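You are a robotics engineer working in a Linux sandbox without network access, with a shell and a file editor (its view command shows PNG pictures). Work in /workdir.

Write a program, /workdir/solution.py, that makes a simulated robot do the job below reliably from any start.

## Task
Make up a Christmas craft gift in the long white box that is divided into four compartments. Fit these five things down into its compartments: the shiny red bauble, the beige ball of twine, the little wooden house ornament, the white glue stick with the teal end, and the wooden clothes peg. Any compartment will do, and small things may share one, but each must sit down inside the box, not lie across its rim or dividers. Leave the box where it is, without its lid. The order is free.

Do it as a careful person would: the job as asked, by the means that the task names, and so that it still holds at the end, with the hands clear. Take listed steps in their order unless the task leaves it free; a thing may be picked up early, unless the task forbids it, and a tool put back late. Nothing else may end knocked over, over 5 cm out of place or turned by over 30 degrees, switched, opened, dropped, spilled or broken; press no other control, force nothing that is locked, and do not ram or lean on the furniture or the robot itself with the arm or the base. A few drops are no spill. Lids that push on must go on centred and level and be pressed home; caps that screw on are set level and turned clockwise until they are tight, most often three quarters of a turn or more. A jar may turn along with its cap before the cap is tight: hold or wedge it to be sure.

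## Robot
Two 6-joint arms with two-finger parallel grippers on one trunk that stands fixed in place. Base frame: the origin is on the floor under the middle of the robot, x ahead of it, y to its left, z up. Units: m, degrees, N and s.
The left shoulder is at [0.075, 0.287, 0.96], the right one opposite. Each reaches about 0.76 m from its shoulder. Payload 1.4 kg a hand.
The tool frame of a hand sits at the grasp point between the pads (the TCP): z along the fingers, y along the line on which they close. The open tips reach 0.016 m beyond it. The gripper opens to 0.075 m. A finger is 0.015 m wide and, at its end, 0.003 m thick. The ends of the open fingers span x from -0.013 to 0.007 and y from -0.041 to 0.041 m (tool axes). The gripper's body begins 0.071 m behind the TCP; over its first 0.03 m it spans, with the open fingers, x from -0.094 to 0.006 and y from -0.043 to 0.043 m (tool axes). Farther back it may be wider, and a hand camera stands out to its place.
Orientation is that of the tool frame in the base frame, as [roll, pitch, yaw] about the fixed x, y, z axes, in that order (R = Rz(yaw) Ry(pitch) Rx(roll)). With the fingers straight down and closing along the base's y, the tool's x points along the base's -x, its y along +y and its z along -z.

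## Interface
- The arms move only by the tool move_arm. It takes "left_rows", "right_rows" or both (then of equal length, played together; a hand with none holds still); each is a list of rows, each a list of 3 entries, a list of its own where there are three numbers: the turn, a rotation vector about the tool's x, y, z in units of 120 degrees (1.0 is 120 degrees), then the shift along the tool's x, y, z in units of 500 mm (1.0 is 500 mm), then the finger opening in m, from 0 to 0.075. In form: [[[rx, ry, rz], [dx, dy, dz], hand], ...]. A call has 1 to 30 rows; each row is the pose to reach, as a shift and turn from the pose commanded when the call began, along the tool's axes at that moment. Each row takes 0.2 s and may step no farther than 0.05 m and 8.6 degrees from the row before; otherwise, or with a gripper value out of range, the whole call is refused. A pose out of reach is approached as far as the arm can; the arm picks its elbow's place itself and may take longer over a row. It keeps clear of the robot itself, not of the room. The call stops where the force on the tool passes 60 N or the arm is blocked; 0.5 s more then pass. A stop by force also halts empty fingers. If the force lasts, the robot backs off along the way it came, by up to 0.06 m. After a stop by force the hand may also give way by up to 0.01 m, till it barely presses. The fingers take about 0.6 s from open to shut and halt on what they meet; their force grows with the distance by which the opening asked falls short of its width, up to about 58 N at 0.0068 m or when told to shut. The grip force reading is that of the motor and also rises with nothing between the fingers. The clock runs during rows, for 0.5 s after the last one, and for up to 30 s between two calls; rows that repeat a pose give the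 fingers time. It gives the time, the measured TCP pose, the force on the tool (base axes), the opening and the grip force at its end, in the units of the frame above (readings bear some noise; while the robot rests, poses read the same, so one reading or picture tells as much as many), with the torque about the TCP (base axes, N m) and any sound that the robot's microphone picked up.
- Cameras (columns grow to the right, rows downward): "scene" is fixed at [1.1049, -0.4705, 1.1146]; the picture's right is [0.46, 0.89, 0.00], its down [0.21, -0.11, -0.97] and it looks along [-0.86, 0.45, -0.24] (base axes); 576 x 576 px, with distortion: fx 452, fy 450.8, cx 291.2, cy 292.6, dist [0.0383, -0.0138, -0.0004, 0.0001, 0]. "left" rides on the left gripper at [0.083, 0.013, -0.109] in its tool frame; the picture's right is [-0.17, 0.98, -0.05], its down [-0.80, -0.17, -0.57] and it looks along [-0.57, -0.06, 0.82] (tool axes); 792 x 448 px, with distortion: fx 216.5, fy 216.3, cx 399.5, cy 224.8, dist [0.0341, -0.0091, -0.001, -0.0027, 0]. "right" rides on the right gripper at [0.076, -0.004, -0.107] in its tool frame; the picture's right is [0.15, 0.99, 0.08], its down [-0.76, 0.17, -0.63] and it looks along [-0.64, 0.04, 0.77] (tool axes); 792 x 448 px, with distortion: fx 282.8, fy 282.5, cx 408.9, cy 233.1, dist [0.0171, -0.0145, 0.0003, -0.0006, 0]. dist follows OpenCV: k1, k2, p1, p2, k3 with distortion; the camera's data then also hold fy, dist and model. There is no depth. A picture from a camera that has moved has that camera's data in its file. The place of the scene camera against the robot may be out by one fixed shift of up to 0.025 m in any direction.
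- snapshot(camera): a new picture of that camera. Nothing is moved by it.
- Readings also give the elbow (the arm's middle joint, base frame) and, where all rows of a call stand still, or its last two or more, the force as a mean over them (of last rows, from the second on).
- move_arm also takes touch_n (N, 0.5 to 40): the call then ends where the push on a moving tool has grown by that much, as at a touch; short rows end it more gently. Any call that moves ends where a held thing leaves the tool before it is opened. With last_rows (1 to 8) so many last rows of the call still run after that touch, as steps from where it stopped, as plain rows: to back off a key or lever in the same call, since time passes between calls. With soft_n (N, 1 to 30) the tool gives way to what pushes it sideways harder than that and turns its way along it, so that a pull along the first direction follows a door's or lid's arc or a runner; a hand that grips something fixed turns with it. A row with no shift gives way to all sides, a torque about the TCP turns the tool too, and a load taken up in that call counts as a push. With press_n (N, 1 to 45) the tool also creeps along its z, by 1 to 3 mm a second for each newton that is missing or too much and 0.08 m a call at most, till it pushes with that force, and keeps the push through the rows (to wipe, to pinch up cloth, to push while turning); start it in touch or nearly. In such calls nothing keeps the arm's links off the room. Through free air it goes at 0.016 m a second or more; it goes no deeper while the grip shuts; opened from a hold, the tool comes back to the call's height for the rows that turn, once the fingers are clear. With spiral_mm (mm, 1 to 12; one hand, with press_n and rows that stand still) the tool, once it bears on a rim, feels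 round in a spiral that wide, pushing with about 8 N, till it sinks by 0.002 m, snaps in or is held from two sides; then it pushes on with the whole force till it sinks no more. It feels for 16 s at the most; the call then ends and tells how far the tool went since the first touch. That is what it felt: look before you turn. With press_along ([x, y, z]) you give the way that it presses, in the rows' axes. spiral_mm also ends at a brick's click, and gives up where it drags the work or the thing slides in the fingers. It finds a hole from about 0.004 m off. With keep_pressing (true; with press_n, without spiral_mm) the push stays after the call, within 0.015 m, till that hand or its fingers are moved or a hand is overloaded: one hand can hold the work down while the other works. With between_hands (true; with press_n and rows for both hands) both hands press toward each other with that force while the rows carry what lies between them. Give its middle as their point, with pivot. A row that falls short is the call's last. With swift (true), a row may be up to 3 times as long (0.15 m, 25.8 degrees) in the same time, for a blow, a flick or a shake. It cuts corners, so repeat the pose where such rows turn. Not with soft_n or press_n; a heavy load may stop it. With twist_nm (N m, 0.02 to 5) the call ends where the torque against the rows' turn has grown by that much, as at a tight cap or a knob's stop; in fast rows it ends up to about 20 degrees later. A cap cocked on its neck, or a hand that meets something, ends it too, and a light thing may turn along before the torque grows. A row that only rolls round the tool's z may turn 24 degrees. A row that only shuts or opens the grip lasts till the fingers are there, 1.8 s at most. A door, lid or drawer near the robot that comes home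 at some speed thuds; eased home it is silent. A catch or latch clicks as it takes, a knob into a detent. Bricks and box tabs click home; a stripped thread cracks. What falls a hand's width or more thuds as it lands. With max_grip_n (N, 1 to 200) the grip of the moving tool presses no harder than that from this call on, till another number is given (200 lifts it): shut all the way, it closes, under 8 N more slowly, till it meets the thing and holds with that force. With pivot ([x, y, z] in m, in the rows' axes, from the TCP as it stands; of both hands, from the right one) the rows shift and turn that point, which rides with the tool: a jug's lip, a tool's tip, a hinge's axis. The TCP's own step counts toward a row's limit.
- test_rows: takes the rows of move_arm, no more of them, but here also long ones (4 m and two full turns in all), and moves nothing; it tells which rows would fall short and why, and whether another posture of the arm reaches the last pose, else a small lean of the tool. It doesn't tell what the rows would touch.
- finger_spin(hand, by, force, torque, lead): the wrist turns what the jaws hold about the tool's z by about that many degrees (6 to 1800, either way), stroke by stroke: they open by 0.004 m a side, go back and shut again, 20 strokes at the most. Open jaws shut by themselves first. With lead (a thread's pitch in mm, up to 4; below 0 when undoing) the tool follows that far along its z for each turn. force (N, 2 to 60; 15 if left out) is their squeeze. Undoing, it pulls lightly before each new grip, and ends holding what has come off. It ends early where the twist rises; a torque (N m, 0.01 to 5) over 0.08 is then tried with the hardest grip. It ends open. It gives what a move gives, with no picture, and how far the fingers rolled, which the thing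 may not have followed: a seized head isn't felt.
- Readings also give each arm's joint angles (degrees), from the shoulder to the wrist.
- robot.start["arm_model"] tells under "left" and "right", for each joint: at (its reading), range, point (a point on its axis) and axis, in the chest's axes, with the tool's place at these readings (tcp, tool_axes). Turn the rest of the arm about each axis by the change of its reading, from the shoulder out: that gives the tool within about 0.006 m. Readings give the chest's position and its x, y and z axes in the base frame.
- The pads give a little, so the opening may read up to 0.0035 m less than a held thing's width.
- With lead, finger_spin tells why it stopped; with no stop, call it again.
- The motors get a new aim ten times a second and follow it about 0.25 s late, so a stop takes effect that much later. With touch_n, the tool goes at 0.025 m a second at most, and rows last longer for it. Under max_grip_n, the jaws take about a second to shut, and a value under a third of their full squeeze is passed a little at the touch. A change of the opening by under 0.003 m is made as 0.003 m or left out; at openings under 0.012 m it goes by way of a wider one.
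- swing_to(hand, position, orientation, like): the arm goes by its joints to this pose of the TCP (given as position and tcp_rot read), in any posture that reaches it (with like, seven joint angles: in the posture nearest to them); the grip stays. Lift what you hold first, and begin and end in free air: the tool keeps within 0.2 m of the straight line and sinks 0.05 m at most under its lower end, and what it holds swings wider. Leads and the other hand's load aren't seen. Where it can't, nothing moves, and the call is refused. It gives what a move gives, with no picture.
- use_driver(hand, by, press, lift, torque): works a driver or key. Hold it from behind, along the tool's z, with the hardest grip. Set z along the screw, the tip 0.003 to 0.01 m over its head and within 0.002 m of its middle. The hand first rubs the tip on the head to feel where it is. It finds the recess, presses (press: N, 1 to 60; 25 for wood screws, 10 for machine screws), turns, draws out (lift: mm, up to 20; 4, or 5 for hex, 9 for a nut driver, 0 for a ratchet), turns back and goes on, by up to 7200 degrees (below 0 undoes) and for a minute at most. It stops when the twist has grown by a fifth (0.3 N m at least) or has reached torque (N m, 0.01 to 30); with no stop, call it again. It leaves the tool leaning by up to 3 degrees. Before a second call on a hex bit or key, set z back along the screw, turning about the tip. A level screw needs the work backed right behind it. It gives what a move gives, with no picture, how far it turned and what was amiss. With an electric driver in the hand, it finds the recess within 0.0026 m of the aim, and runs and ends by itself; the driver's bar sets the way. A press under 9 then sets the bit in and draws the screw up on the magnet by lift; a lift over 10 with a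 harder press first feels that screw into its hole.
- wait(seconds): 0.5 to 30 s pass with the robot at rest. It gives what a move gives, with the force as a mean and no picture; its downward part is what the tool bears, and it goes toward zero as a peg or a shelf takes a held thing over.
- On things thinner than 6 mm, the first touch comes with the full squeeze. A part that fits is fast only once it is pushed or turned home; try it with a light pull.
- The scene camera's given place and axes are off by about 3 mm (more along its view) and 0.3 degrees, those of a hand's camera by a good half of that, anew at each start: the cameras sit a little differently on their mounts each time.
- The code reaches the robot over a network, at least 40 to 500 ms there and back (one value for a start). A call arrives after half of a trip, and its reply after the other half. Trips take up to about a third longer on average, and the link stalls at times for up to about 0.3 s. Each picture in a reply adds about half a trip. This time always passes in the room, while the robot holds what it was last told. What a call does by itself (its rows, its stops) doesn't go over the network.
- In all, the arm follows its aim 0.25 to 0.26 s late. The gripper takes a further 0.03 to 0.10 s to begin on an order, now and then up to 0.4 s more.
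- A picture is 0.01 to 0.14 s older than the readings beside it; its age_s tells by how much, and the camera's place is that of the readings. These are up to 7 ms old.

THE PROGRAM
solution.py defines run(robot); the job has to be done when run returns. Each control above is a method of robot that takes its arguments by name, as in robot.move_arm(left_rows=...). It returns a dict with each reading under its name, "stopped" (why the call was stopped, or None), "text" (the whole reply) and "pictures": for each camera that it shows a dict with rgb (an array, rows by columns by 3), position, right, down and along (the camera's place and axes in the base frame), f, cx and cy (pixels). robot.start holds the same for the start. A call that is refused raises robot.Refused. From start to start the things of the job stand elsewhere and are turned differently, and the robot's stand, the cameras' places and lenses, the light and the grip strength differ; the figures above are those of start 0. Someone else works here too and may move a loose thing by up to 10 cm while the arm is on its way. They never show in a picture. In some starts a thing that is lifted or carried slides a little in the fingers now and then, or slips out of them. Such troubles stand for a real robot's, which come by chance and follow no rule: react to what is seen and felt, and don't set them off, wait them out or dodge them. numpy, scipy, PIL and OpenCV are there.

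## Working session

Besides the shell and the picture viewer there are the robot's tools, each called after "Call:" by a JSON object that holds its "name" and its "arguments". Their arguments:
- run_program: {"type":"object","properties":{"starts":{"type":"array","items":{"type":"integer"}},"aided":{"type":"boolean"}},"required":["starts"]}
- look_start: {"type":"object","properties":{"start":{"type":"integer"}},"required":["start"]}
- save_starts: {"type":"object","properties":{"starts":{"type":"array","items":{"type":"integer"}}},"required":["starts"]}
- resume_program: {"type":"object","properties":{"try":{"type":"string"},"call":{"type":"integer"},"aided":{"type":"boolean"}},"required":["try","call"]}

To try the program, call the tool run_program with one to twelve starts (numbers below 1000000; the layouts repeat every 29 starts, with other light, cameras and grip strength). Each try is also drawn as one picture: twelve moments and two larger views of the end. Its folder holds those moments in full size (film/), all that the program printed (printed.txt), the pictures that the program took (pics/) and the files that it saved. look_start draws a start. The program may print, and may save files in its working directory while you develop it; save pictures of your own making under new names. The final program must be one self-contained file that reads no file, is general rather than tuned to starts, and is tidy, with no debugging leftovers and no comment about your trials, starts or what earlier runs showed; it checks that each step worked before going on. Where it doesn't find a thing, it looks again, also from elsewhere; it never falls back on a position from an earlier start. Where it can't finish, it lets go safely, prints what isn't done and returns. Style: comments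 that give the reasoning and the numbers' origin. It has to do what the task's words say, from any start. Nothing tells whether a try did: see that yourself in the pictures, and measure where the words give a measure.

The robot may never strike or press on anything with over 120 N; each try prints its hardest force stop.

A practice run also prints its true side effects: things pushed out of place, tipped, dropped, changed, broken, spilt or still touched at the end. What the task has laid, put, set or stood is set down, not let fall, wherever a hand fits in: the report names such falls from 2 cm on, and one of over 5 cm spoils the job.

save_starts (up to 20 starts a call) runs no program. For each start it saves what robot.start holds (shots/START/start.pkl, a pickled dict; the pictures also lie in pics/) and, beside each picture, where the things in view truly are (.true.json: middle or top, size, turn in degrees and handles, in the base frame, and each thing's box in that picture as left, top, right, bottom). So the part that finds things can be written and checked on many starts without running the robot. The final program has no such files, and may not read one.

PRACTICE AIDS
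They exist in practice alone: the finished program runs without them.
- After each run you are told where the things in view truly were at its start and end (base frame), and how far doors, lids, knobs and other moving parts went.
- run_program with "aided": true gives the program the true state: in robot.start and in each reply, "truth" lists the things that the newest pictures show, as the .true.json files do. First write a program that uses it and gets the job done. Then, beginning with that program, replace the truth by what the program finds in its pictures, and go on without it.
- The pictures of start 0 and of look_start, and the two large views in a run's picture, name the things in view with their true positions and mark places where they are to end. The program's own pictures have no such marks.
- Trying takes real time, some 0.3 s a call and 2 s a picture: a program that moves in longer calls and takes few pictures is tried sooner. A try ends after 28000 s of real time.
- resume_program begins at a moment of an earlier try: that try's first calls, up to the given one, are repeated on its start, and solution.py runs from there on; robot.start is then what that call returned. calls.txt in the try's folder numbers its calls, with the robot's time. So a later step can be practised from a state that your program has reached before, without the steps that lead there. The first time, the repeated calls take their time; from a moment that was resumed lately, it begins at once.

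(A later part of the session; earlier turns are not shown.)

```bash
cd /workdir; ls; ls dev parts; wc -l parts/*; ps aux | grep python | head; cat /tmp/a.log | tail -5
```

```text
__pycache__
dev
parts
pics
runs
shots
solution.py
start0
dev:
aims.py
aims_008_start0.pkl
aims_008_start3.pkl
arm_011_start1.pkl
arm_011_start11.pkl
arm_011_start2.pkl
arm_011_start3.pkl
arm_011_start4.pkl
arm_011_start5.pkl
arm_011_start6.pkl
arm_011_start7.pkl
armdata.py
armerr.pkl
armerr.py
armerr2.py
armerr3.py
armerr4.py
armerr5.py
armerr6.py
armerr7.py
base0.py
boxfit.pkl
boxfit.py
build.sh
cams.pkl
cams.py
cand
collect.py
dims.py
ed.py
exp1.py
exp2.py
exp3.py
exp4.py
fing.py
fing2.py
fix_loop.py
fr1.py
fr2.py
fr3.py
fr4.py
fr5.py
fr6.py
g1.py
g2.py
g3.py
grip.py
house1.py
kin_check.py
lag.py
lag2.py
lag3.py
lag4.py
lag5.py
lib.py
loops.py
m1.png
m2.png
mk_cand.py
mk_loop.py
mont.py
peg0.py
peg1.py
peg10.py
peg2.py
peg3.pkl
peg3.py
peg4.pkl
peg4.py
peg5.py
peg6.py
peg7.py
peg8.py
peg9.py
pegviews.pkl
quiet.py
rect.py
replay.py
seg.sh
shapes0.py
shapes1.py
shapes2.py
smoke.py
t5.py
t6.py
t7.py
t_cal.py
t_cand.py
t_cand2.py
t_cand3.py
t_find.py
t_loop.py
t_loop2.py
t_plan.py
t_plan2.py
tr.py
trace.py

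parts:
10_kin.py
20_shape.py
25_things.py
30_view.py
40_find.py
50_calib.py
60_arm.py
70_plan.py
80_job.py
  146 parts/10_kin.py
   80 parts/20_shape.py
  160 parts/25_things.py
  250 parts/30_view.py
  206 parts/40_find.py
  163 parts/50_calib.py
  185 parts/60_arm.py
  226 parts/70_plan.py
  348 parts/80_job.py
 1764 total
agent     7187  0.0  0.0   3528  2404 ?        S    02:32   0:00 xargs -P 1 -n 1 python mk_cand.py
agent     7213  0.0  0.0   4320  2668 ?        S    02:34   0:00 grep python
014_start12 23
```

```bash
cd /workdir; cat parts/10_kin.py parts/20_shape.py parts/25_things.py
```

```text
from collections import Counter, namedtuple
from contextlib import suppress

import cv2
import numpy as np
from scipy.spatial import ConvexHull
from scipy.spatial.transform import Rotation

# ------------------------------------------------------------------ geometry

MM = 0.001
DEG = np.pi / 180
UP = np.array([0.0, 0.0, 1.0])
RANDOM = np.random.default_rng(0)


def turn(vector):
    """Rotation matrix (or a stack of them) of a rotation vector in radians."""
    return Rotation.from_rotvec(vector).as_matrix()


def turn_vector(matrix):
    return Rotation.from_matrix(matrix).as_rotvec()


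def about(axis, angle):
    """Rotation about coordinate axis 0, 1 or 2; the angle may be an array."""
    angle = np.asarray(angle, float)
    i, j = (axis + 1) % 3, (axis + 2) % 3
    matrix = np.zeros(angle.shape + (3, 3))
    matrix[..., axis, axis] = 1
    matrix[..., i, i] = matrix[..., j, j] = np.cos(angle)
    matrix[..., j, i] = np.sin(angle)
    matrix[..., i, j] = -np.sin(angle)
    return matrix


def pose(rotation=np.eye(3), place=(0, 0, 0)):
    """A 4 x 4 pose, or a stack of them."""
    rotation, place = np.asarray(rotation, float), np.asarray(place, float)
    matrix = np.zeros(np.broadcast_shapes(rotation.shape[:-2], place.shape[:-1]) + (4, 4))
    matrix[..., :3, :3], matrix[..., :3, 3], matrix[..., 3, 3] = rotation, place, 1
    return matrix


def inverse(matrix):
    back = np.swapaxes(matrix[..., :3, :3], -1, -2)
    return pose(back, -(back @ matrix[..., :3, 3:])[..., 0])


def apply(matrix, points):
    """Points (n, 3) moved by a pose, or by each pose of a stack."""
    return points @ np.swapaxes(matrix[..., :3, :3], -1, -2) + matrix[..., None, :3, 3]


def shifted(matrix, shift):
    return pose(matrix[..., :3, :3], matrix[..., :3, 3] + shift)


def twist(six):
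    """The pose of a shift (first three numbers) and a rotation vector."""
    return pose(turn(six[..., 3:]), six[..., :3])


def untwist(matrix):
    return np.concatenate([matrix[..., :3, 3], turn_vector(matrix[..., :3, :3])], -1)


def norm(vectors):
    return np.linalg.norm(vectors, axis=-1)


def unit(vectors):
    return vectors / np.maximum(norm(vectors), 1e-9)[..., None]


def wrap(angle):
    return (angle + np.pi) % (2 * np.pi) - np.pi


# ---------------------------------------------------------------- kinematics
# Lengths and ranges are those of robot.start["arm_model"]. The six joints are
# kept in radians, in the right arm's sense, with the fifth at 0 when straight.

SIDE = {"left": 1, "right": -1}
SHOULDER_OUT, UPPER_ARM, FOREARM, WRIST_LINK = 0.02, 0.2639, 0.2523, 0.0738
ELBOW_STRAIGHT = 13.83 * DEG
WRIST_TO_TCP = np.array([0.044, 0.0, 0.1667])
# Each joint's axis, and the way from it to the next one.
LINKS = [(2, (SHOULDER_OUT, 0, 0)), (1, UPPER_ARM * UP),
         (1, about(1, -ELBOW_STRAIGHT) @ UP * FOREARM), (1, WRIST_LINK * UP),
         (0, (0, 0, 0)), (2, WRIST_TO_TCP)]
JOINT_LOW = np.array([-148, -88, 14, -88, -88, -118]) * DEG
JOINT_HIGH = np.array([148, 118, 175, 88, 88, 118]) * DEG


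def arm_base(hand):
    return np.array([0.06, 0.3 * SIDE[hand], 0.96])


def read_pose(reply, hand):
    angles = np.array(reply[hand + "_tcp_rot"]) * DEG
    return pose(Rotation.from_euler("xyz", angles).as_matrix(), reply[hand + "_position"])


def forward(hand, joints, flaws=np.zeros((7, 6))):
    """Tool pose of joint angles (..., 6). `flaws` are twists of the base and of each link."""
    base, *links = np.moveaxis(twist(flaws.reshape(-1, 6)).reshape(*flaws.shape[:-1], 4, 4), -3, 0)
    tool = shifted(base, arm_base(hand))
    for (axis, length), flaw, angle in zip(LINKS, links, np.moveaxis(joints, -1, 0)):
        tool = tool @ pose(about(axis, angle)) @ (flaw @ pose(place=length))
    return tool


def backward(hand, tool):
    """Elbow-up joint angles of tool poses (..., 4, 4). Beyond reach the elbow
    comes out straight, which joint_room reports as no room."""
    rotation = tool[..., :3, :3]
    wrist = tool[..., :3, 3] - rotation @ WRIST_TO_TCP - arm_base(hand)
    heading = np.arctan2(wrist[..., 1], wrist[..., 0])
    rest = about(2, -heading) @ rotation
    pitch = np.arctan2(rest[..., 0, 2], rest[..., 2, 2]) % (2 * np.pi)
    side = -np.arcsin(np.clip(rest[..., 1, 2], -1, 1))
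    roll = np.arctan2(rest[..., 1, 0], rest[..., 1, 1])
    out = norm(wrist[..., :2]) - SHOULDER_OUT - WRIST_LINK * np.sin(pitch)
    up = wrist[..., 2] - WRIST_LINK * np.cos(pitch)
    cosine = (out ** 2 + up ** 2 - UPPER_ARM ** 2 - FOREARM ** 2) / (2 * UPPER_ARM * FOREARM)
    bend = np.arccos(np.clip(cosine, -1, 1))
    shoulder = np.arctan2(out, up) - np.arctan2(FOREARM * np.sin(bend),
                                                UPPER_ARM + FOREARM * np.cos(bend))
    elbow = bend + ELBOW_STRAIGHT
    return np.stack([heading, shoulder, elbow, pitch - shoulder - elbow, side, roll], -1)


def burden(joints):
    """How hard the arm's weight bears on joints 2 to 5; the links get lighter outward."""
    slopes = np.cumsum(joints[..., 1:4], -1) - [0, ELBOW_STRAIGHT, 0]
    return np.concatenate([np.sin(slopes) @ [[1, 0, 0], [0.6, 0.6, 0], [0.15, 0.15, 1]],
                           0.5 * np.sin(joints[..., 4:5]) * np.cos(slopes[..., 2:])], -1)


def joint_room(joints):
    """The angle by which the most cramped joint is short of its end."""
    return np.minimum(joints - JOINT_LOW, JOINT_HIGH - joints).min(-1)


# -------------------------------------------------------------------- shapes

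class Solid:
    """A convex part: its corners, its faces' planes and points along its edges.

    An edge shows where it is the part's outline. With `creases`, a sharp edge
    also shows between two visible faces.
    """

    def __init__(self, corners, spacing=5 * MM, creases=False, drawn=True):
        hull = ConvexHull(corners)
        self.corners = hull.points[hull.vertices]
        self.planes = np.unique(hull.equations.round(6) + 0.0, axis=0)
        rows = [np.zeros((0, 13))]
        for face, neighbours in enumerate(hull.neighbors if drawn else ()):
            for k, other in enumerate(neighbours):
                one, two = hull.equations[[face, other], :3]
                if other > face and one @ two < 0.9999:
                    a, b = hull.points[np.delete(hull.simplices[face], k)]
                    count = max(1, round(norm(b - a) / spacing))
                    step = (b - a) / count
                    sharp = creases and one @ two < np.cos(35 * DEG)
                    rows += [np.r_[a + (i + 0.5) * step, step, one, two, sharp]
                             for i in range(count)]
        self.edges = np.vstack(rows)

    def distance(self, points):
        """Signed distance to the nearest face's plane; never more than the true one."""
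        return (points @ self.planes[:, :3].T + self.planes[:, 3]).max(-1)

    def hides(self, points, eye):
        """Which points lie behind this part, seen from `eye`."""
        start = points @ self.planes[:, :3].T + self.planes[:, 3] + 0.2 * MM
        rate = (eye - points) @ self.planes[:, :3].T
        crossing = -start / np.where(rate == 0, 1e-12, rate)
        enter = np.where(rate < 0, crossing, 0).max(-1)
        leave = np.where(rate >= 0, crossing, 1).min(-1)
        return np.maximum(enter, 0) < leave


class Shape:
    """A thing as a union of convex parts, in its own frame."""

    def __init__(self, *parts):
        self.parts = parts
        self.corners = np.vstack([part.corners for part in parts])
        self.edges = np.vstack([part.edges for part in parts])
        self.owner = np.concatenate([[k] * len(part.edges) for k, part in enumerate(parts)])

    def distance(self, points):
        return np.min([part.distance(points) for part in self.parts], 0)

    def hides(self, points, eye):
        return np.any([part.hides(points, eye) for part in self.parts], 0)

    def outline(self, eyes):
        """The edge points seen from each of `eyes`: eye's index, edge point's index."""
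        points, one, two = self.edges[:, :3], self.edges[:, 6:9], self.edges[:, 9:12]
        first = eyes @ one.T > (points * one).sum(-1)
        second = eyes @ two.T > (points * two).sum(-1)
        which, edge = np.nonzero((first != second) | (first & (self.edges[:, 12] > 0)))
        for k, part in enumerate(self.parts):
            hidden = self.owner[edge] != k
            hidden[hidden] = part.hides(points[edge[hidden]], eyes[which[hidden]])
            which, edge = which[~hidden], edge[~hidden]
        return which, edge


def block(x, y, z, **options):
    """A cuboid from its ranges in mm."""
    return Solid(np.array([(a, b, c) for a in x for b in y for c in z]) * MM, **options)


def turned(profile, sides=24, axis=2, **options):
    """A body of revolution from (radius, height) pairs in mm."""
    angles = np.arange(sides) * 2 * np.pi / sides
    corners = [(r * np.cos(a), r * np.sin(a), h) for r, h in profile for a in angles]
    return Solid(np.roll(corners, axis + 1, 1) * MM, **options)


def prism(outline, span, axis=2, **options):
    """A flat part: an outline in mm, drawn out along an axis."""
    corners = [np.insert(np.array(corner, float), axis, end) for corner in outline for end in span]
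    return Solid(np.array(corners) * MM, **options)


def ring(a, b, count):
    angles = np.arange(count) * 2 * np.pi / count
    return np.c_[a * np.cos(angles), b * np.sin(angles)]


class Thing:
    """What is known of a thing beforehand (mm, degrees). It is gripped at its frame's origin.

    body, trim: convex parts; the body is gripped and searched for, the trim sticks out of it.
    bulk, loop: balls (x, y, z, radius) that fill the room which body and trim need.
    rests:      the ways it can lie, as (axis, angle, headings worth telling apart).
    colours:    for each colour, points that show it.
    outline:    the score that its outline gets in a good picture.
    flats:      the directions across which the pads can hold it; none if any will do.
    bite:       how far the fingertips should reach past its origin, at the least.
    slide:      how far from its origin the grip may be, along x and (pads across y) up z.
    sway:       by how much it may be turned about its x, y and z when it is set down.
    force:      of the grip, in N; 20 is ample for things of under 100 g.
    """

    def __init__(self, name, body, bulk, rests, colours, outline, sway,
                 trim=(), loop=(), flats=(), bite=8, slide=(0, 0, 0), force=20):
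        self.name, self.outline, self.force = name, outline, force
        self.body, self.shape = Shape(*body), Shape(*body, *trim)
        self.loop = np.reshape(loop, (-1, 4)) * MM
        self.balls = np.vstack([np.array(bulk) * MM, self.loop])
        self.colours = {colour: np.array(points) * MM for colour, points in colours.items()}
        self.flats = np.reshape([flats, np.negative(flats)], (-1, 3))
        self.bite, self.slide, self.sway = bite * MM, np.array(slide) * MM, np.array(sway) * DEG
        self.rests = []
        for axis, angle, headings in rests:
            rest = pose(about(axis, angle * DEG))
            rest[2, 3] = -apply(rest, self.body.corners)[:, 2].min()
            self.rests.append(pose(about(2, np.arange(headings) * 2 * np.pi / headings)) @ rest)


# All sizes were measured off calibrated pictures of the things.
GABLE = np.array([(19.5, -28), (28.8, 1.4), (-1, 30.7), (-19.6, 6), (-19.5, -28)])
HOUSE_LOOP = np.array([(0, 30), (9, 37), (13.5, 44), (12, 52), (7, 60), (0, 65)])
BAUBLE_LOOP = np.array([(34, 0), (40, 8), (47, 14.5), (57, 13.5), (66, 8), (74, 0)])
PEG_HALF = np.array([(-36, 6.6), (-36, 5.2), (-5, 0.6), (36, 0.6), (36, 5.5)])
CORE = np.vstack([np.eye(3), -np.eye(3)])

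BAUBLE = Thing(
    "red bauble",
    body=[turned(27.85 * ring(1, 1, 48)[np.arange(-11, 12, 2)], spacing=9 * MM)],
    trim=[turned([(5.7, 26), (5.7, 32)], sides=10, axis=0, spacing=2 * MM),
          prism([*BAUBLE_LOOP, *BAUBLE_LOOP * (1, -1)], (-0.1, 0.1), spacing=3 * MM)],
    bulk=[(0, 0, 0, 27.5)],
    loop=[(28, 0, 0, 6.5)] + [(x, s * y, 0, 1.5) for x, y in BAUBLE_LOOP[1:] for s in (1, -1)],
    rests=[(1, 0, 1)], colours={"red": 18 * CORE}, outline=0.45, sway=(70, 45, 45))
TWINE = Thing(
    "ball of twine",
    body=[turned([(25, -29.5), (30, -24.5), (31.9, -14.5), (32.5, 0), (31.9, 15.5),
                  (28.8, 25.5), (19, 29)], sides=20),
          turned([(5.8, 29.3), (5.8, 29.4)], sides=12)],
    bulk=[(x, y, z, 12) for x, y in ring(18.5, 18.5, 12) for z in (-17.5, 17.5)],
    force=35,  # it only just fits, and a brush with a divider must not turn it in the pads
    rests=[(1, 0, 1), (1, 90, 24)], colours={"wound": 18 * CORE}, outline=0.42,
    sway=(15, 15, 15), flats=[(x, y, 0) for x, y in ring(1, 1, 120)[:60]])
HOUSE = Thing(
    "wooden house",
    body=[prism(GABLE, (-11.5, 11.5), axis=1, creases=True),
          prism(ring(6, 9.5, 12) + (0.3, -13), (-12.2, -12), axis=1)],
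    trim=[prism([*HOUSE_LOOP, *HOUSE_LOOP * (-1, 1)], (-2.1, -1.9), axis=0, spacing=3 * MM)],
    bulk=([(x, y, z, 5) for x, z in 0.87 * GABLE for y in (-7, 7)]
          + [(x, 0, z, 12) for x, z in ((-8, -16), (9, -16), (-8, 3), (15, 0), (0, 14))]),
    loop=[(-2, s * y, z, 1.5) for y, z in HOUSE_LOOP[1:] for s in (1, -1)],
    rests=[(0, 0, 36), (0, 90, 36), (0, -90, 36), (1, -90, 36), (1, 72.5, 36)],
    colours={"wood": CORE * (12, 5, 8) + (2, 0, 7)}, outline=0.36,
    sway=(8, 10, 8), flats=[(0, 1, 0), (1, 0, 0)], slide=(10, 0, 15))
GLUE = Thing(
    "glue stick",
    body=[turned([(12.4, -47.5), (12.4, 47.5)], sides=16, axis=0)],
    bulk=[(x, 0, 0, 12.5) for x in np.linspace(-38, 38, 7)],
    rests=[(1, 0, 60)],
    colours={"teal": [(x, 0, 0) for x in (33, 37, 40, 43)],
             "white": [(x, 0, 0) for x in (-20, -14, -8, -2)]}, outline=0.45,
    sway=(60, 20, 20), flats=[(0, y, z) for y, z in ring(1, 1, 120)[:60]], slide=(15, 0, 0))
PEG = Thing(
    "clothes peg",
    body=[prism(PEG_HALF * (1, side), (-4, 4)) for side in (1, -1)],
    bulk=[(x, 0, 1, 6) for x in np.linspace(-33, 33, 9)],
    rests=[(0, 0, 72), (0, 90, 72)],
    colours={"wood": [(x, y, 2) for x in (-12, 20, 28) for y in (-3.5, 3.5)],
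             "spring": [(-2, 0, 4)], "slit": [(x, 0, 4) for x in (-20, -14, 10, 12)]},
    outline=0.18, sway=(45, 25, 25), flats=[(0, 1, 0), (0, 0, 1)], bite=2, slide=(12, 0, 0))
THINGS = PEG, GLUE, BAUBLE, TWINE, HOUSE  # the lowest first: they are least in the fingers' way

# The box's frame: the origin under its middle, on the table, x along its length.
BOX_X, BOX_Y, BOX_TOP, WALL, FLOOR = 135, 64.7, 65.5, 1.6, 4
DIVIDER_PITCH, DIVIDER_TOP, DIVIDER = 67, 57, 2.2
BOX = Shape(
    *[block((-BOX_X, BOX_X), (s * BOX_Y, s * (BOX_Y - WALL)), (0, BOX_TOP), spacing=8 * MM)
      for s in (1, -1)],
    *[block((s * BOX_X, s * (BOX_X - WALL)), (-BOX_Y, BOX_Y), (0, BOX_TOP), spacing=8 * MM)
      for s in (1, -1)],
    *[block((x - DIVIDER / 2, x + DIVIDER / 2), (WALL - BOX_Y, BOX_Y - WALL),
            (WALL, DIVIDER_TOP), spacing=8 * MM) for x in (-DIVIDER_PITCH, 0, DIVIDER_PITCH)],
    block((-BOX_X, BOX_X), (-BOX_Y, BOX_Y), (0, WALL), drawn=False))

WIDEST = 75 * MM
# A finger is a wedge. Its sections in mm: (tool z, back x, front x, thickness).
FINGER = [(16, -8, 6.2, 1.6), (-12, -30, 6.7, 5.5), (-40, -52, 5.7, 17.8), (-54, -96, 5.7, 23)]


def finger_section(section, gap, side):
    z, back, front, thickness = section
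    return np.array([(x, side * (gap / MM / 2 + 0.5 + y), z)
                     for x in (back, front) for y in (0, thickness)]) * MM


def gripper_shape(gap):
    """The gripper as its own camera sees it; only the fingers' lower parts have edges."""
    parts = [block((-90, 6), (-gap / MM / 2 - 25, gap / MM / 2 + 25), (-75, -61), drawn=False),
             block((-90, 0), (-50, 50), (-140, -70), drawn=False)]
    for side in (1, -1):
        sections = [finger_section(s, gap, side) for s in FINGER + [(-66, -96, 5.7, 23)]]
        for k, (low, high) in enumerate(zip(sections, sections[1:])):
            part = Solid(np.vstack([low, high]), 2 * MM, drawn=k < 2)
            edges = part.edges
            part.edges = edges[((edges[:, 5] != 0) | (edges[:, 2] > 0)) & (edges[:, 0] > -40 * MM)]
            parts.append(part)
    return Shape(*parts)


def gripper_balls():
    """The shut gripper's balls, and by how much of the gap each moves along y."""
    rows = []
    levels, backs, fronts, thicks = np.array(FINGER[::-1]).T
    for z in np.linspace(15, -54, 12):
        back, front = np.interp(z, levels, backs), np.interp(z, levels, fronts)
        thick = np.interp(z, levels[[0, -1]], thicks[[0, -1]])  # its back meets a wall as if straight
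        spots = [(back, 1), (front, 1)] + [(x, thick) for x in np.linspace(back, front, 4)]
        rows += [(x, side * y, z, 1, side / 2) for x, y in spots for side in (1, -1)]
    rows += [(x, side * 12, -68, 16, side / 2) for x in (-82, -44, -6) for side in (1, -1)]
    rows += [(x, y, -86, 24, 0) for x in (-76, -12) for y in (-25, 25)]  # the body
    rows += [(-44, 0, z, 42, 0) for z in (-115, -145, -175)]  # motor and wrist
    rows += [(90, 0, -124, 17, 0), (55, 0, -124, 15, 0), (20, 0, -120, 15, 0)]  # the camera
    rows = np.array(rows, np.float32)
    return rows[:, :4] * MM, rows[:, 4:] * np.float32([0, 1, 0, 0])


GRIPPER, GRIPPER_PARTING = gripper_balls()


def balls_at(where, balls):
    balls = np.float32(np.broadcast_to(balls, where.shape[:-2] + balls.shape[-2:]))
    return np.concatenate([apply(np.float32(where), balls[..., :3]), balls[..., 3:]], -1)


def gripper_at(tool, gap):
    gap = np.float32(np.minimum(gap, WIDEST))
    return balls_at(tool, GRIPPER + gap[..., None, None] * GRIPPER_PARTING)
```

```bash
cd /workdir; cat parts/30_view.py parts/40_find.py
```

```text
# ------------------------------------------------------------------ pictures

FAINT_EDGE = 1.5  # Lab units a pixel; the wood's grain stays mostly under this


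def ramp(value, zero, one):
    return np.clip((value - zero) / (one - zero), 0, 1)


def sample(image, pixels):
    """Bilinear values of an image at pixels (n, m, 2)."""
    return cv2.remap(image, pixels.astype(np.float32), None, cv2.INTER_LINEAR)


def dots(image):
    """By how much each pixel tops a whole ring round it; edges and lines do not."""
    away = np.hypot(*np.mgrid[-8:9, -8:9]).round()
    return image - np.min([cv2.dilate(image, np.uint8(away == radius)) for radius in (4, 8)], 0)


class View:
    """A picture from a hand, with its lens, its camera's pose and its colour gradients."""

    def __init__(self, picture, hand=None, gap=None):
        self.hand, self.gap, self.joints = hand, gap, None
        self.rgb = np.ascontiguousarray(picture["rgb"], np.uint8)
        self.size = np.array(self.rgb.shape[1::-1])
        self.focal = np.array([picture["f"], picture.get("fy", picture["f"])])
        self.centre = np.array([picture["cx"], picture["cy"]])
        self.lens = np.asarray(picture.get("dist", np.zeros(5)))
        axes = np.array([picture["right"], picture["down"], picture["along"]]).T
        self.pose = pose(turn(turn_vector(axes)), picture["position"])
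        self.usable = np.zeros(self.rgb.shape[:2], np.uint8)
        self.usable[3:-3, 3:-3] = 1
        lab = cv2.cvtColor(self.rgb.astype(np.float32) / 255, cv2.COLOR_RGB2Lab)
        # Shadows and wood grain mostly change lightness, so hue counts for more.
        self.lab = cv2.GaussianBlur(lab, (0, 0), 0.7) * np.float32([1, 1.5, 1.5])
        self.dx = cv2.Scharr(self.lab, -1, 1, 0) / 32
        self.dy = cv2.Scharr(self.lab, -1, 0, 1) / 32
        self.fields, self.colours = {}, {}

    def pixels(self, points):
        """Pixels of points in the camera's own frame."""
        depth = np.maximum(points[..., 2], 5 * MM)
        x, y = points[..., 0] / depth, points[..., 1] / depth
        k1, k2, p1, p2, k3 = self.lens
        # The lens polynomial only holds out to the picture's corners.
        r2 = np.minimum(x * x + y * y, norm(0.55 * self.size / self.focal) ** 2)
        inside = r2 / (x * x + y * y + 1e-12)
        gain = 1 + r2 * (k1 + r2 * (k2 + r2 * k3)) + 2 * inside * (p1 * y + p2 * x)
        return np.stack([x * gain + p2 * r2, y * gain + p1 * r2], -1) * self.focal + self.centre

    def project(self, points):
        return self.pixels(apply(inverse(self.pose), points))

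    def index(self, pixels):
        """Flat index of the nearest pixel; what lies outside lands on the border."""
        column = np.clip(pixels[..., 0] + 0.5, 0, self.size[0] - 1).astype(np.int32)
        row = np.clip(pixels[..., 1] + 0.5, 0, self.size[1] - 1).astype(np.int32)
        return row * np.int32(self.size[0]) + column

    def shows(self, pixels):
        return self.usable.ravel()[self.index(pixels)] > 0

    def unhidden(self, points, others):
        """Which points (camera's frame) lie behind none of the (shape, pose) pairs."""
        shown = points[:, 2] > 20 * MM
        for shape, where in others:
            local = inverse(where) @ self.pose
            shown[shown] = ~shape.hides(apply(local, points[shown]), local[:3, 3])
        return shown

    def has_in_sight(self, points, others=()):
        return self.shows(self.pixels(points)) & self.unhidden(points, others)

    def blank(self, shape, where, border=4):
        """Leave out the pixels that a shape covers."""
        for part in shape.parts:
            corners = self.project(apply(where, part.corners)).round().astype(np.int32)
            hull = cv2.convexHull(corners)
            cv2.fillConvexPoly(self.usable, hull, 0)
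            cv2.polylines(self.usable, [hull], True, 0, 2 * border)
        self.fields = {}

    def edges(self):
        """Edge directions as complex numbers of twice their angle, at most 1 long."""
        power = (self.dx ** 2 + self.dy ** 2).sum(-1)
        return ((self.dx + 1j * self.dy) ** 2).sum(-1) / (power + FAINT_EDGE ** 2)

    def threads(self):
        """The same for thin lines: they differ in like manner from both their sides."""
        pixels, field = np.indices(self.size).T, 0
        for x, y in ring(1, 1, 16)[:8]:
            one, other = (sample(self.lab, pixels + (away * x, away * y)) - self.lab
                          for away in (-3.5, 3.5))
            power = np.maximum((one * other - (one - other) ** 2 / 4).sum(-1), 0)
            field = field + (x + 1j * y) ** 2 * power / 4
        return field / (abs(field) + FAINT_EDGE ** 2)

    def field(self, kind, blur):
        """Edges or threads, blurred. Clutter of all directions then averages to nothing,
        and taking off the wide mean cancels the wood's grain."""
        if (kind, blur) not in self.fields:
            field = np.complex64(kind(self) * self.usable)[..., None].view(np.float32)
            near, wide = (cv2.GaussianBlur(field, (0, 0), width) for width in (blur, 6 + blur))
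            self.fields = dict(list(self.fields.items())[-1:])  # they are large: keep two
            self.fields[kind, blur] = ((near - wide) * self.usable[..., None]).view(np.complex64)
        return self.fields[kind, blur].ravel()

    def colour(self, name):
        """How much each pixel looks like a colour or texture (0 to 1). Hues are taken
        against the table's, the commonest warm one, which undoes the camera's cast."""
        if not self.colours:
            logs = np.log(cv2.GaussianBlur(self.rgb.astype(np.float32), (0, 0), 0.8) + 4)
            red, blue = logs[..., 0] - logs[..., 1], logs[..., 2] - logs[..., 1]
            light = logs.mean(-1)
            table = self.usable > 0
            table &= light > np.percentile(light[table], 25)
            table &= red - blue > np.median((red - blue)[table])
            red, blue = red - np.median(red[table]), blue - np.median(blue[table])
            detail = cv2.GaussianBlur(np.abs(light - cv2.GaussianBlur(light, (0, 0), 2)), (0, 0), 2)
            spot = cv2.getStructuringElement(cv2.MORPH_ELLIPSE, (19, 19))
            self.colours = {
                "warmth": self.rgb @ np.float32([1, 0, -0.5]),
                "red": ramp(red, 0.15, 0.32) * ramp(blue, -0.08, 0.05),
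                "teal": ramp(-red, 0.3, 0.47) * ramp(blue, 0.06, 0.18),
                "white": ramp(blue - red, 0.15, 0.35) * ramp(-red, 0.55, 0.4),
                "wood": ramp(np.abs(red), 0.3, 0.18) * ramp(np.abs(blue), 0.36, 0.22),
                "wound": ramp(np.abs(red + 0.05), 0.35, 0.25) * ramp(detail, 0.002, 0.008),
                "spring": ramp(dots(blue - red + 0.3 * light), 0.03, 0.15),
                "slit": ramp(cv2.morphologyEx(light, cv2.MORPH_BLACKHAT, spot), 0.04, 0.2)}
        return self.colours[name].ravel()

    def outline(self, shape, poses):
        """A shape's visible edge points at each pose: the pose's index, the point in
        the camera's frame, its pixel, and its piece of edge in pixels."""
        local = inverse(self.pose) @ poses
        which, edge = shape.outline(inverse(local)[:, :3, 3])
        rotation = local[which, :3, :3]
        points = np.einsum("nij,nj->ni", rotation, shape.edges[edge, :3]) + local[which, :3, 3]
        steps = np.einsum("nij,nj->ni", rotation, shape.edges[edge, 3:6])
        pixels = self.pixels(points)
        return which, points, pixels, (self.pixels(points + 0.1 * steps) - pixels) * 10

    def slid(self, points, shifts):
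        """Pixel index of points (camera's frame) under each small shift (outer frame)."""
        pixels = self.pixels(points)
        rates = np.stack([self.pixels(points + MM * axis) - pixels
                          for axis in self.pose[:3, :3]], 1).astype(np.float32)
        moved = (shifts / MM).astype(np.float32) @ rates
        return self.index(moved + pixels[:, None].astype(np.float32))

    def tint(self, colour, inside, poses, shifts, others=()):
        """How many of a thing's points have this colour, and how many are in sight
        (as poses x shifts)."""
        points = apply(inverse(self.pose) @ poses, inside).reshape(-1, 3)
        index = self.slid(points, shifts)
        shown = self.usable.ravel()[index] * self.unhidden(points, others)[:, None]
        size = len(poses), len(inside), len(shifts)
        return np.array([(self.colour(colour)[index] * shown).reshape(size).sum(1),
                         shown.reshape(size).sum(1)])

    def match(self, shape, poses, shifts=np.zeros((1, 3)), blur=0.6, others=(), kind=edges):
        """How well the outline lies on edges for each pose and small shift, and how
        much of it is in sight (both 0 to 1, as poses x shifts)."""
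        which, points, pixels, steps = self.outline(shape, poses)
        length = np.minimum(norm(steps), 15)  # beside the camera, pieces grow without bound
        weight = length / np.bincount(which, length, len(poses))[which]
        weight *= self.unhidden(points, others)
        wanted = (unit(steps) @ [-1j, -1]) ** 2 * weight
        index = self.slid(points, shifts)
        first = np.searchsorted(which, np.arange(len(poses)))
        scores = (self.field(kind, blur)[index] * wanted.astype(np.complex64)[:, None]).real
        seen = self.usable.ravel()[index] * weight.astype(np.float32)[:, None]
        return np.add.reduceat(scores, first), np.add.reduceat(seen, first)

    def edge_offsets(self, pixels, steps, width):
        """How far across each piece of outline the picture's edge lies, looking about
        `width` pixels to either side: normals, offsets and their trust (0 to 1)."""
        along = unit(steps)
        across = along[:, ::-1] * [1, -1]
        offsets = np.arange(-np.ceil(3 * width + 1), np.ceil(3 * width + 1) + 0.1, 0.5)
        slope = 0
        for slide in (-1.5, 0, 1.5):
            line = (pixels + slide * along)[:, None] + offsets[:, None] * across[:, None]
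            slope = slope + (sample(self.dx, line) * across[:, :1, None]
                             + sample(self.dy, line) * across[:, 1:, None]) / 3
        slope = norm(slope)
        before, here, after = slope[:, :-2], slope[:, 1:-1], slope[:, 2:]
        peak = (here > before) & (here >= after) & self.shows(line[:, 1:-1])
        place = offsets[1:-1] + peak * 0.25 * (after - before) / (2 * here - before - after + 1e-9)
        # Strong edges outvote faint ones, near ones far ones.
        strength = here ** 2 / (here ** 2 + (2 * FAINT_EDGE) ** 2)
        votes = peak * strength * np.exp(-0.5 * (place / width) ** 2)
        best = votes.argmax(1)[:, None]
        vote = np.take_along_axis(votes, best, 1)[:, 0]
        return across, np.take_along_axis(place, best, 1)[:, 0], vote / (votes.sum(1) + 0.15)

    def pull(self, shape, where, width, others=()):
        """Normal equations for the twist (in the thing's frame) that lays its outline
        on the picture's edges."""
        _, points, pixels, steps = self.outline(shape, where[None])
        keep = self.has_in_sight(points, others)
        if not keep.any():
            return np.zeros((6, 6)), np.zeros(6)
        points, pixels, steps = points[keep], pixels[keep], steps[keep]
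        across, offset, trust = self.edge_offsets(pixels, steps, width)
        local = inverse(self.pose) @ where
        rate = np.stack([((self.pixels(points + 0.1 * MM * axis) - pixels) * across).sum(-1)
                         for axis in local[:3, :3].T], -1) / (0.1 * MM)
        rate = np.hstack([rate, np.cross(apply(inverse(local), points), rate)])
        # Neighbouring points err together: count 15 px of edge as one measurement.
        weight = trust * norm(steps) / 15 / (0.5 * width) ** 2
        return rate.T @ (rate * weight[:, None]), rate.T @ (offset * weight)


def fit(views, shape, where, spread, widths=(3, 2, 1.5, 1, 1, 1), expected=None, others=()):
    """Refine a shape's pose on the edges of some views.

    `spread` is the covariance of its twist from `expected`, in its own frame.
    Returns the pose and the information matrix that the pictures gave.
    """
    expected = where if expected is None else expected
    firmness = np.linalg.inv(spread)
    for width in widths:
        pulls = [view.pull(shape, where, width, others) for view in views]
        known, push = sum(p[0] for p in pulls), sum(p[1] for p in pulls)
        home = untwist(inverse(where) @ expected)
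        where = where @ twist(np.linalg.solve(known + firmness, push + firmness @ home))
    return where, known


def carried(matrix):
    """The 6 x 6 matrix that takes a twist in a pose's own frame to the outer frame."""
    rotation, place = matrix[:3, :3], matrix[:3, 3]
    return np.block([[rotation, np.cross(place, rotation.T).T], [np.zeros((3, 3)), rotation]])


def covariance(shift, angle, frame=np.eye(4)):
    """Covariance of a twist with these spreads (mm, degrees) along a frame's axes."""
    root = carried(frame) * np.r_[np.ones(3) * shift * MM, np.ones(3) * angle * DEG]
    return root @ root.T


def grid(*axes):
    return np.stack(np.meshgrid(*axes, indexing="ij"), -1).reshape(-1, len(axes))




# ------------------------------------------------------------ finding things

CELL = 42 * MM  # a square this small looks the same all over; it is searched in 3 mm steps


def resting_spread(where, height=0.3, lean=0.1):
    """Covariance for a thing that may slide and turn on a level top."""
    return covariance(np.array([6, 6, height]), np.array([lean, lean, 8]),
                      pose(where[:3, :3].T))


def facing(view, poses):
    """Poses of the peg, whose two faces are alike, rolled so that +z is toward the camera."""
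    behind = (inverse(poses) @ view.pose)[:, 2, 3] < 0
    return poses @ pose(about(0, np.pi * behind))


def peg_face():
    """Points on the peg's face, in rows across it, and their pattern: two light legs on a
    duller ground, with the dark slit, notch and spring and the shaded fork between them."""
    x, y, z = grid(np.arange(-31, 32, 2), np.arange(-6, 7) * 1.4, [4]).T
    half = np.interp(x, [-36, -6, -2, 2, 7, 11, 15], [5.2, 1, 2.5, 0.7, 0.7, 2.5, 0.7])
    slit = ramp(half - y, -1.2, 1.2) - ramp(-half - y, -1.2, 1.2)
    wood = ramp(np.interp(x, [-36, 36], [6.6, 5.5]) - abs(y), -1.2, 1.2)
    pattern = wood - slit * np.interp(x, [-36, -10], [1.3, 2])
    return np.c_[x, y, z] * MM, np.float32(pattern).reshape(-1, 13, 1)


def match_peg(view, poses, shifts, others):
    """Like View.match, but by the face's pattern: wood on wood has too faint an outline."""
    points, pattern = peg_face()
    poses = facing(view, poses)
    points = apply(inverse(view.pose) @ poses, points).reshape(-1, 3)
    index = view.slid(points, shifts).reshape(len(poses), *pattern.shape[:2], -1)
    shown = view.usable.ravel()[index] * view.unhidden(points, others).reshape(-1, *pattern.shape)
    # Each row is taken against its own mean, so that a shadow may fall across the peg.
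    count = np.float32(shown.sum(2, keepdims=True) + 1e-3)
    a, b = (shown * (values - (values * shown).sum(2, keepdims=True) / count)
            for values in (view.colour("warmth")[index], pattern))
    correlation = (a * b).sum((1, 2)) / np.sqrt((a * a).sum((1, 2)) * (b * b).sum((1, 2)) + 1)
    # Less than half of the face, or a face seen edge on, tells nothing.
    square = unit((inverse(poses) @ view.pose)[:, :3, 3])[:, 2:]
    seen = ramp(shown.mean((1, 2)), 0.4, 0.8) * ramp(square, 0.15, 0.5)
    return np.maximum(correlation - 0.25, 0) / 0.5 * seen, seen  # grain gives 0.25, a peg 0.75


def colour_agreement(views, thing, poses, shifts, others=()):
    """0 to 1, by that colour of the thing which the views bear out least."""
    shares = []
    for colour, inside in thing.colours.items():
        right, shown = sum(view.tint(colour, inside, facing(view, poses) if thing is PEG else poses,
                                     shifts, others) for view in views)
        shares.append((right + 0.1) / (shown + 0.2))
    return ramp(np.min(shares, 0), 0.05, 0.7)


def likeness(views, thing, where, others=()):
    """How well the views bear out a thing at a pose (about 1 for a good sight). Both
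    form and colours have to agree. Each view may be out by 2 mm, which is how well
    the cameras' places are known."""
    shifts = grid(*[np.arange(-2, 3) * MM] * 2, [0])
    total = seen = 0.0
    for view in views:
        colours = colour_agreement([view], thing, where[None], shifts, others)
        if thing is PEG:
            form, share = match_peg(view, where[None], shifts, others)
            colours = (1 + colours) / 2  # its pattern tells more than its tiny spring does
        else:
            form, share = view.match(thing.body, where[None], shifts, 0.8, others)
            form /= thing.outline
        near = ramp(norm((where - view.pose)[:3, 3]), 0.65, 0.45)  # farther off it is a smudge
        total += near * (form * colours).max()
        seen += near * share.mean()
    # A mere glimpse must not count for as much as a full sight.
    return total / (max(seen, 0.3 * len(views), 0.5) + 0.1 * len(views))


def refined(views, thing, where, others):
    """The pose, near a rough one, at which a resting thing fits the views best."""
    if thing is not PEG:
        return fit(views, thing.body, where, resting_spread(where, 1.5), (2, 1.5, 1, 1),
                   others=others)[0]
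    for step in 1.5, 0.5:
        poses = pose(about(2, np.arange(-3, 4) * 2 * step * DEG) @ where[:3, :3], where[:3, 3])
        shifts = grid(*[np.arange(-3, 4) * step * MM] * 2, [0])
        score = sum(match_peg(view, poses, shifts, others)[0]
                    / norm((where - view.pose)[:3, 3]) ** 2 for view in views)
        k, j = np.unravel_index(score.argmax(), score.shape)
        where = shifted(poses[k], shifts[j])
    return where


def cells(low, high):
    """The middles of the squares that cover the room between two corners on the table."""
    count = np.ceil((high - low) / CELL)
    return grid(*[(a + b) / 2 + (np.arange(n) - (n - 1) / 2) * CELL
                  for a, b, n in zip(low, high, count)], [0])


def search(views, thing, middles, rests, ground, others):
    """Rough poses at which a thing may lie in some cells, best first. `ground` gives the
    height of what it lies on at a place."""
    offsets = (np.arange(14) - 6.5) * CELL / 14
    shifts = grid(offsets, offsets, [0])
    peaks = []
    for middle in middles:
        poses = shifted(rests, middle + ground(middle) * UP)
        near = [view for view in views if view.has_in_sight(
            apply(inverse(view.pose), poses[0, :3, 3] + shifts[::13]), others).any()]
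        agreement = colour_agreement(near, thing, poses, shifts) if near else np.zeros(1)
        if agreement.max() < 0.3:
            continue
        edges, seen = np.sum([view.match(thing.body, poses, shifts, 1.3) for view in near], 0)
        score = agreement * edges / (seen + 0.25 * len(views))
        for _ in range(2):
            k, j = np.unravel_index(score.argmax(), score.shape)
            place = middle + shifts[j]
            peaks.append((score[k, j], shifted(rests[k], place + ground(place) * UP)))
            # The runner-up has to differ: an outline may fit both ways round.
            alike = np.einsum("nij,ij->n", poses[:, :3, :3], poses[k, :3, :3]) > 2
            score[np.ix_(alike, norm(shifts - shifts[j]) < 15 * MM)] = -1
    peaks = [where for _, where in sorted(peaks, key=lambda peak: -peak[0])[:32]]
    return sorted(peaks, key=lambda where: -likeness(views, thing, where, others))[:8]


def loop_match(view, poses, blur, others=()):
    """How well the bauble's cap and its loop of thread show, for poses round one middle.
    What is hidden counts for nothing, what ought to show and does not against."""
    shifts = np.vstack([np.zeros(3), 1.5 * MM * CORE])
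    others = [*others, (BAUBLE.body, poses[0])]
    cap, loop = map(Shape, BAUBLE.shape.parts[1:])
    thread, thread_seen = view.match(loop, poses, shifts, blur, others, View.threads)
    edges, cap_seen = view.match(cap, poses, shifts, blur / 2, others)
    brass, shown = view.tint("wood", (3 * CORE + (30, 0, 0)) * MM, poses, shifts, others)
    # Edge on, both sides of the loop would score on one and the same line.
    square = ramp(abs(unit((inverse(poses) @ view.pose)[:, :3, 3])[:, 2:]), -0.25, 0.35)
    return (blur * (thread * square + 0.35 * edges * brass / (shown + 0.1))
            - 0.1 * thread_seen - 0.05 * cap_seen).max(1)


def with_loop(views, where, others, before):
    """The bauble's pose, turned so that its loop lies where the views show it. In doubt
    it still points the way it did before. At a dip of 22 degrees it is on the ground."""
    heading, dip, roll = DEG * grid(np.arange(0, 360, 8), np.arange(-82, 23, 8), (0, 45, 90, 135)).T
    turns = about(2, heading) @ about(1, dip) @ about(0, roll)
    for blur in 4, 3, 2, 1.5, 1.5:
        poses = pose(turns, where[:3, 3])
        score = np.concatenate([sum(loop_match(view, some, blur, others) for view in views)
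                                for some in np.split(poses, len(poses) // 60)])
        if before is not None and norm((before - where)[:3, 3]) < 20 * MM:
            score += 0.1 * ramp(turns[:, :, 0] @ before[:3, 0], 0.8, 1)
        best = turns[np.argsort(-score)[:24]]
        tries = np.linspace(0, 2 * blur * DEG, 480)[:, None] * RANDOM.normal(0, (3, 1, 1), (480, 3))
        turns = np.tile(best, (20, 1, 1)) @ turn(tries)
    return pose(best[0], where[:3, 3])


def in_hand(view, thing, grasp):
    """A held thing's pose in the tool's frame, in which the view has to be given. Between
    the pads it can slide along x and z and turn about y. Its depth shows only by its size,
    and pegs differ in size, so a peg is taken not to slide along z."""
    deep = 0.05 if thing is PEG else 1
    angles, slides = np.arange(-30, 31, 5) * DEG, np.arange(-15, 16, 1.5) * MM
    shifts = grid(slides, np.arange(-1, 2) * 1.5 * MM, deep * slides)
    poses = pose(about(1, angles) @ grasp[:3, :3], grasp[:3, 3])
    edges, seen = view.match(thing.body, poses, shifts, 1.5)
    # Of equal fits, the one nearest to the last known grasp counts.
    score = edges / (seen + 0.1) * (1 - 0.3 * abs(angles)[:, None] - 10 * norm(shifts))
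    k, j = np.unravel_index(score.argmax(), score.shape)
    start = shifted(poses[k], shifts[j])
    spread = covariance(np.array([4, 1, 4 * deep]), np.array([2, 6, 2]), pose(grasp[:3, :3].T))
    fits = [fit([view], thing.body, first, spread, expected=grasp)[0] for first in (grasp, start)]
    edges, seen = view.match(thing.body, np.array(fits), blur=0.8)
    score = np.ravel(edges / (seen + 0.1)) / thing.outline
    found = fits[score.argmax()] if score.max() > 0.4 else grasp
    if thing is BAUBLE:  # only its loop shows how it is turned
        angles = np.arange(-90, 91, 2) * DEG
        poses = pose(about(1, angles) @ grasp[:3, :3], found[:3, 3])
        return poses[(loop_match(view, poses, 3) - 0.1 * ramp(abs(angles), 0, 15 * DEG)).argmax()]
    return found


# The outline of the true box scores 0.45 to 0.6 of what is in sight, false ones under 0.35.
BOX_CLEAR, BOX_FAINT = 0.45, 0.36
BoxFit = namedtuple("BoxFit", "score clarity seen known")


def likeliest(view, poses, shifts, count):
    """Those few of the poses, each at its best shift, at which the box fits roughly."""
    scores = np.vstack([view.match(BOX, poses[k:k + 50], shifts, 3)[0]
                        for k in range(0, len(poses), 50)])
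    best = np.argsort(-scores.max(1))[:count]
    return shifted(poses[best], shifts[scores[best].argmax(1)])


def fit_box(view, starts, spread, expected, others):
    """The best fit of the box from some starting poses; `seen` is in the camera's frame."""
    fits = []
    for start in starts:
        where, known = fit([view], BOX, start, spread, (6, 4, 4, 3, 3, 2, 2, 1.5, 1, 1, 1),
                           expected, others)
        score, share = np.ravel(view.match(BOX, where[None], others=others))
        fits.append(BoxFit(score, score / (share + 0.01), inverse(view.pose) @ where, known))
    return max(fits, key=lambda found: found.score)
```

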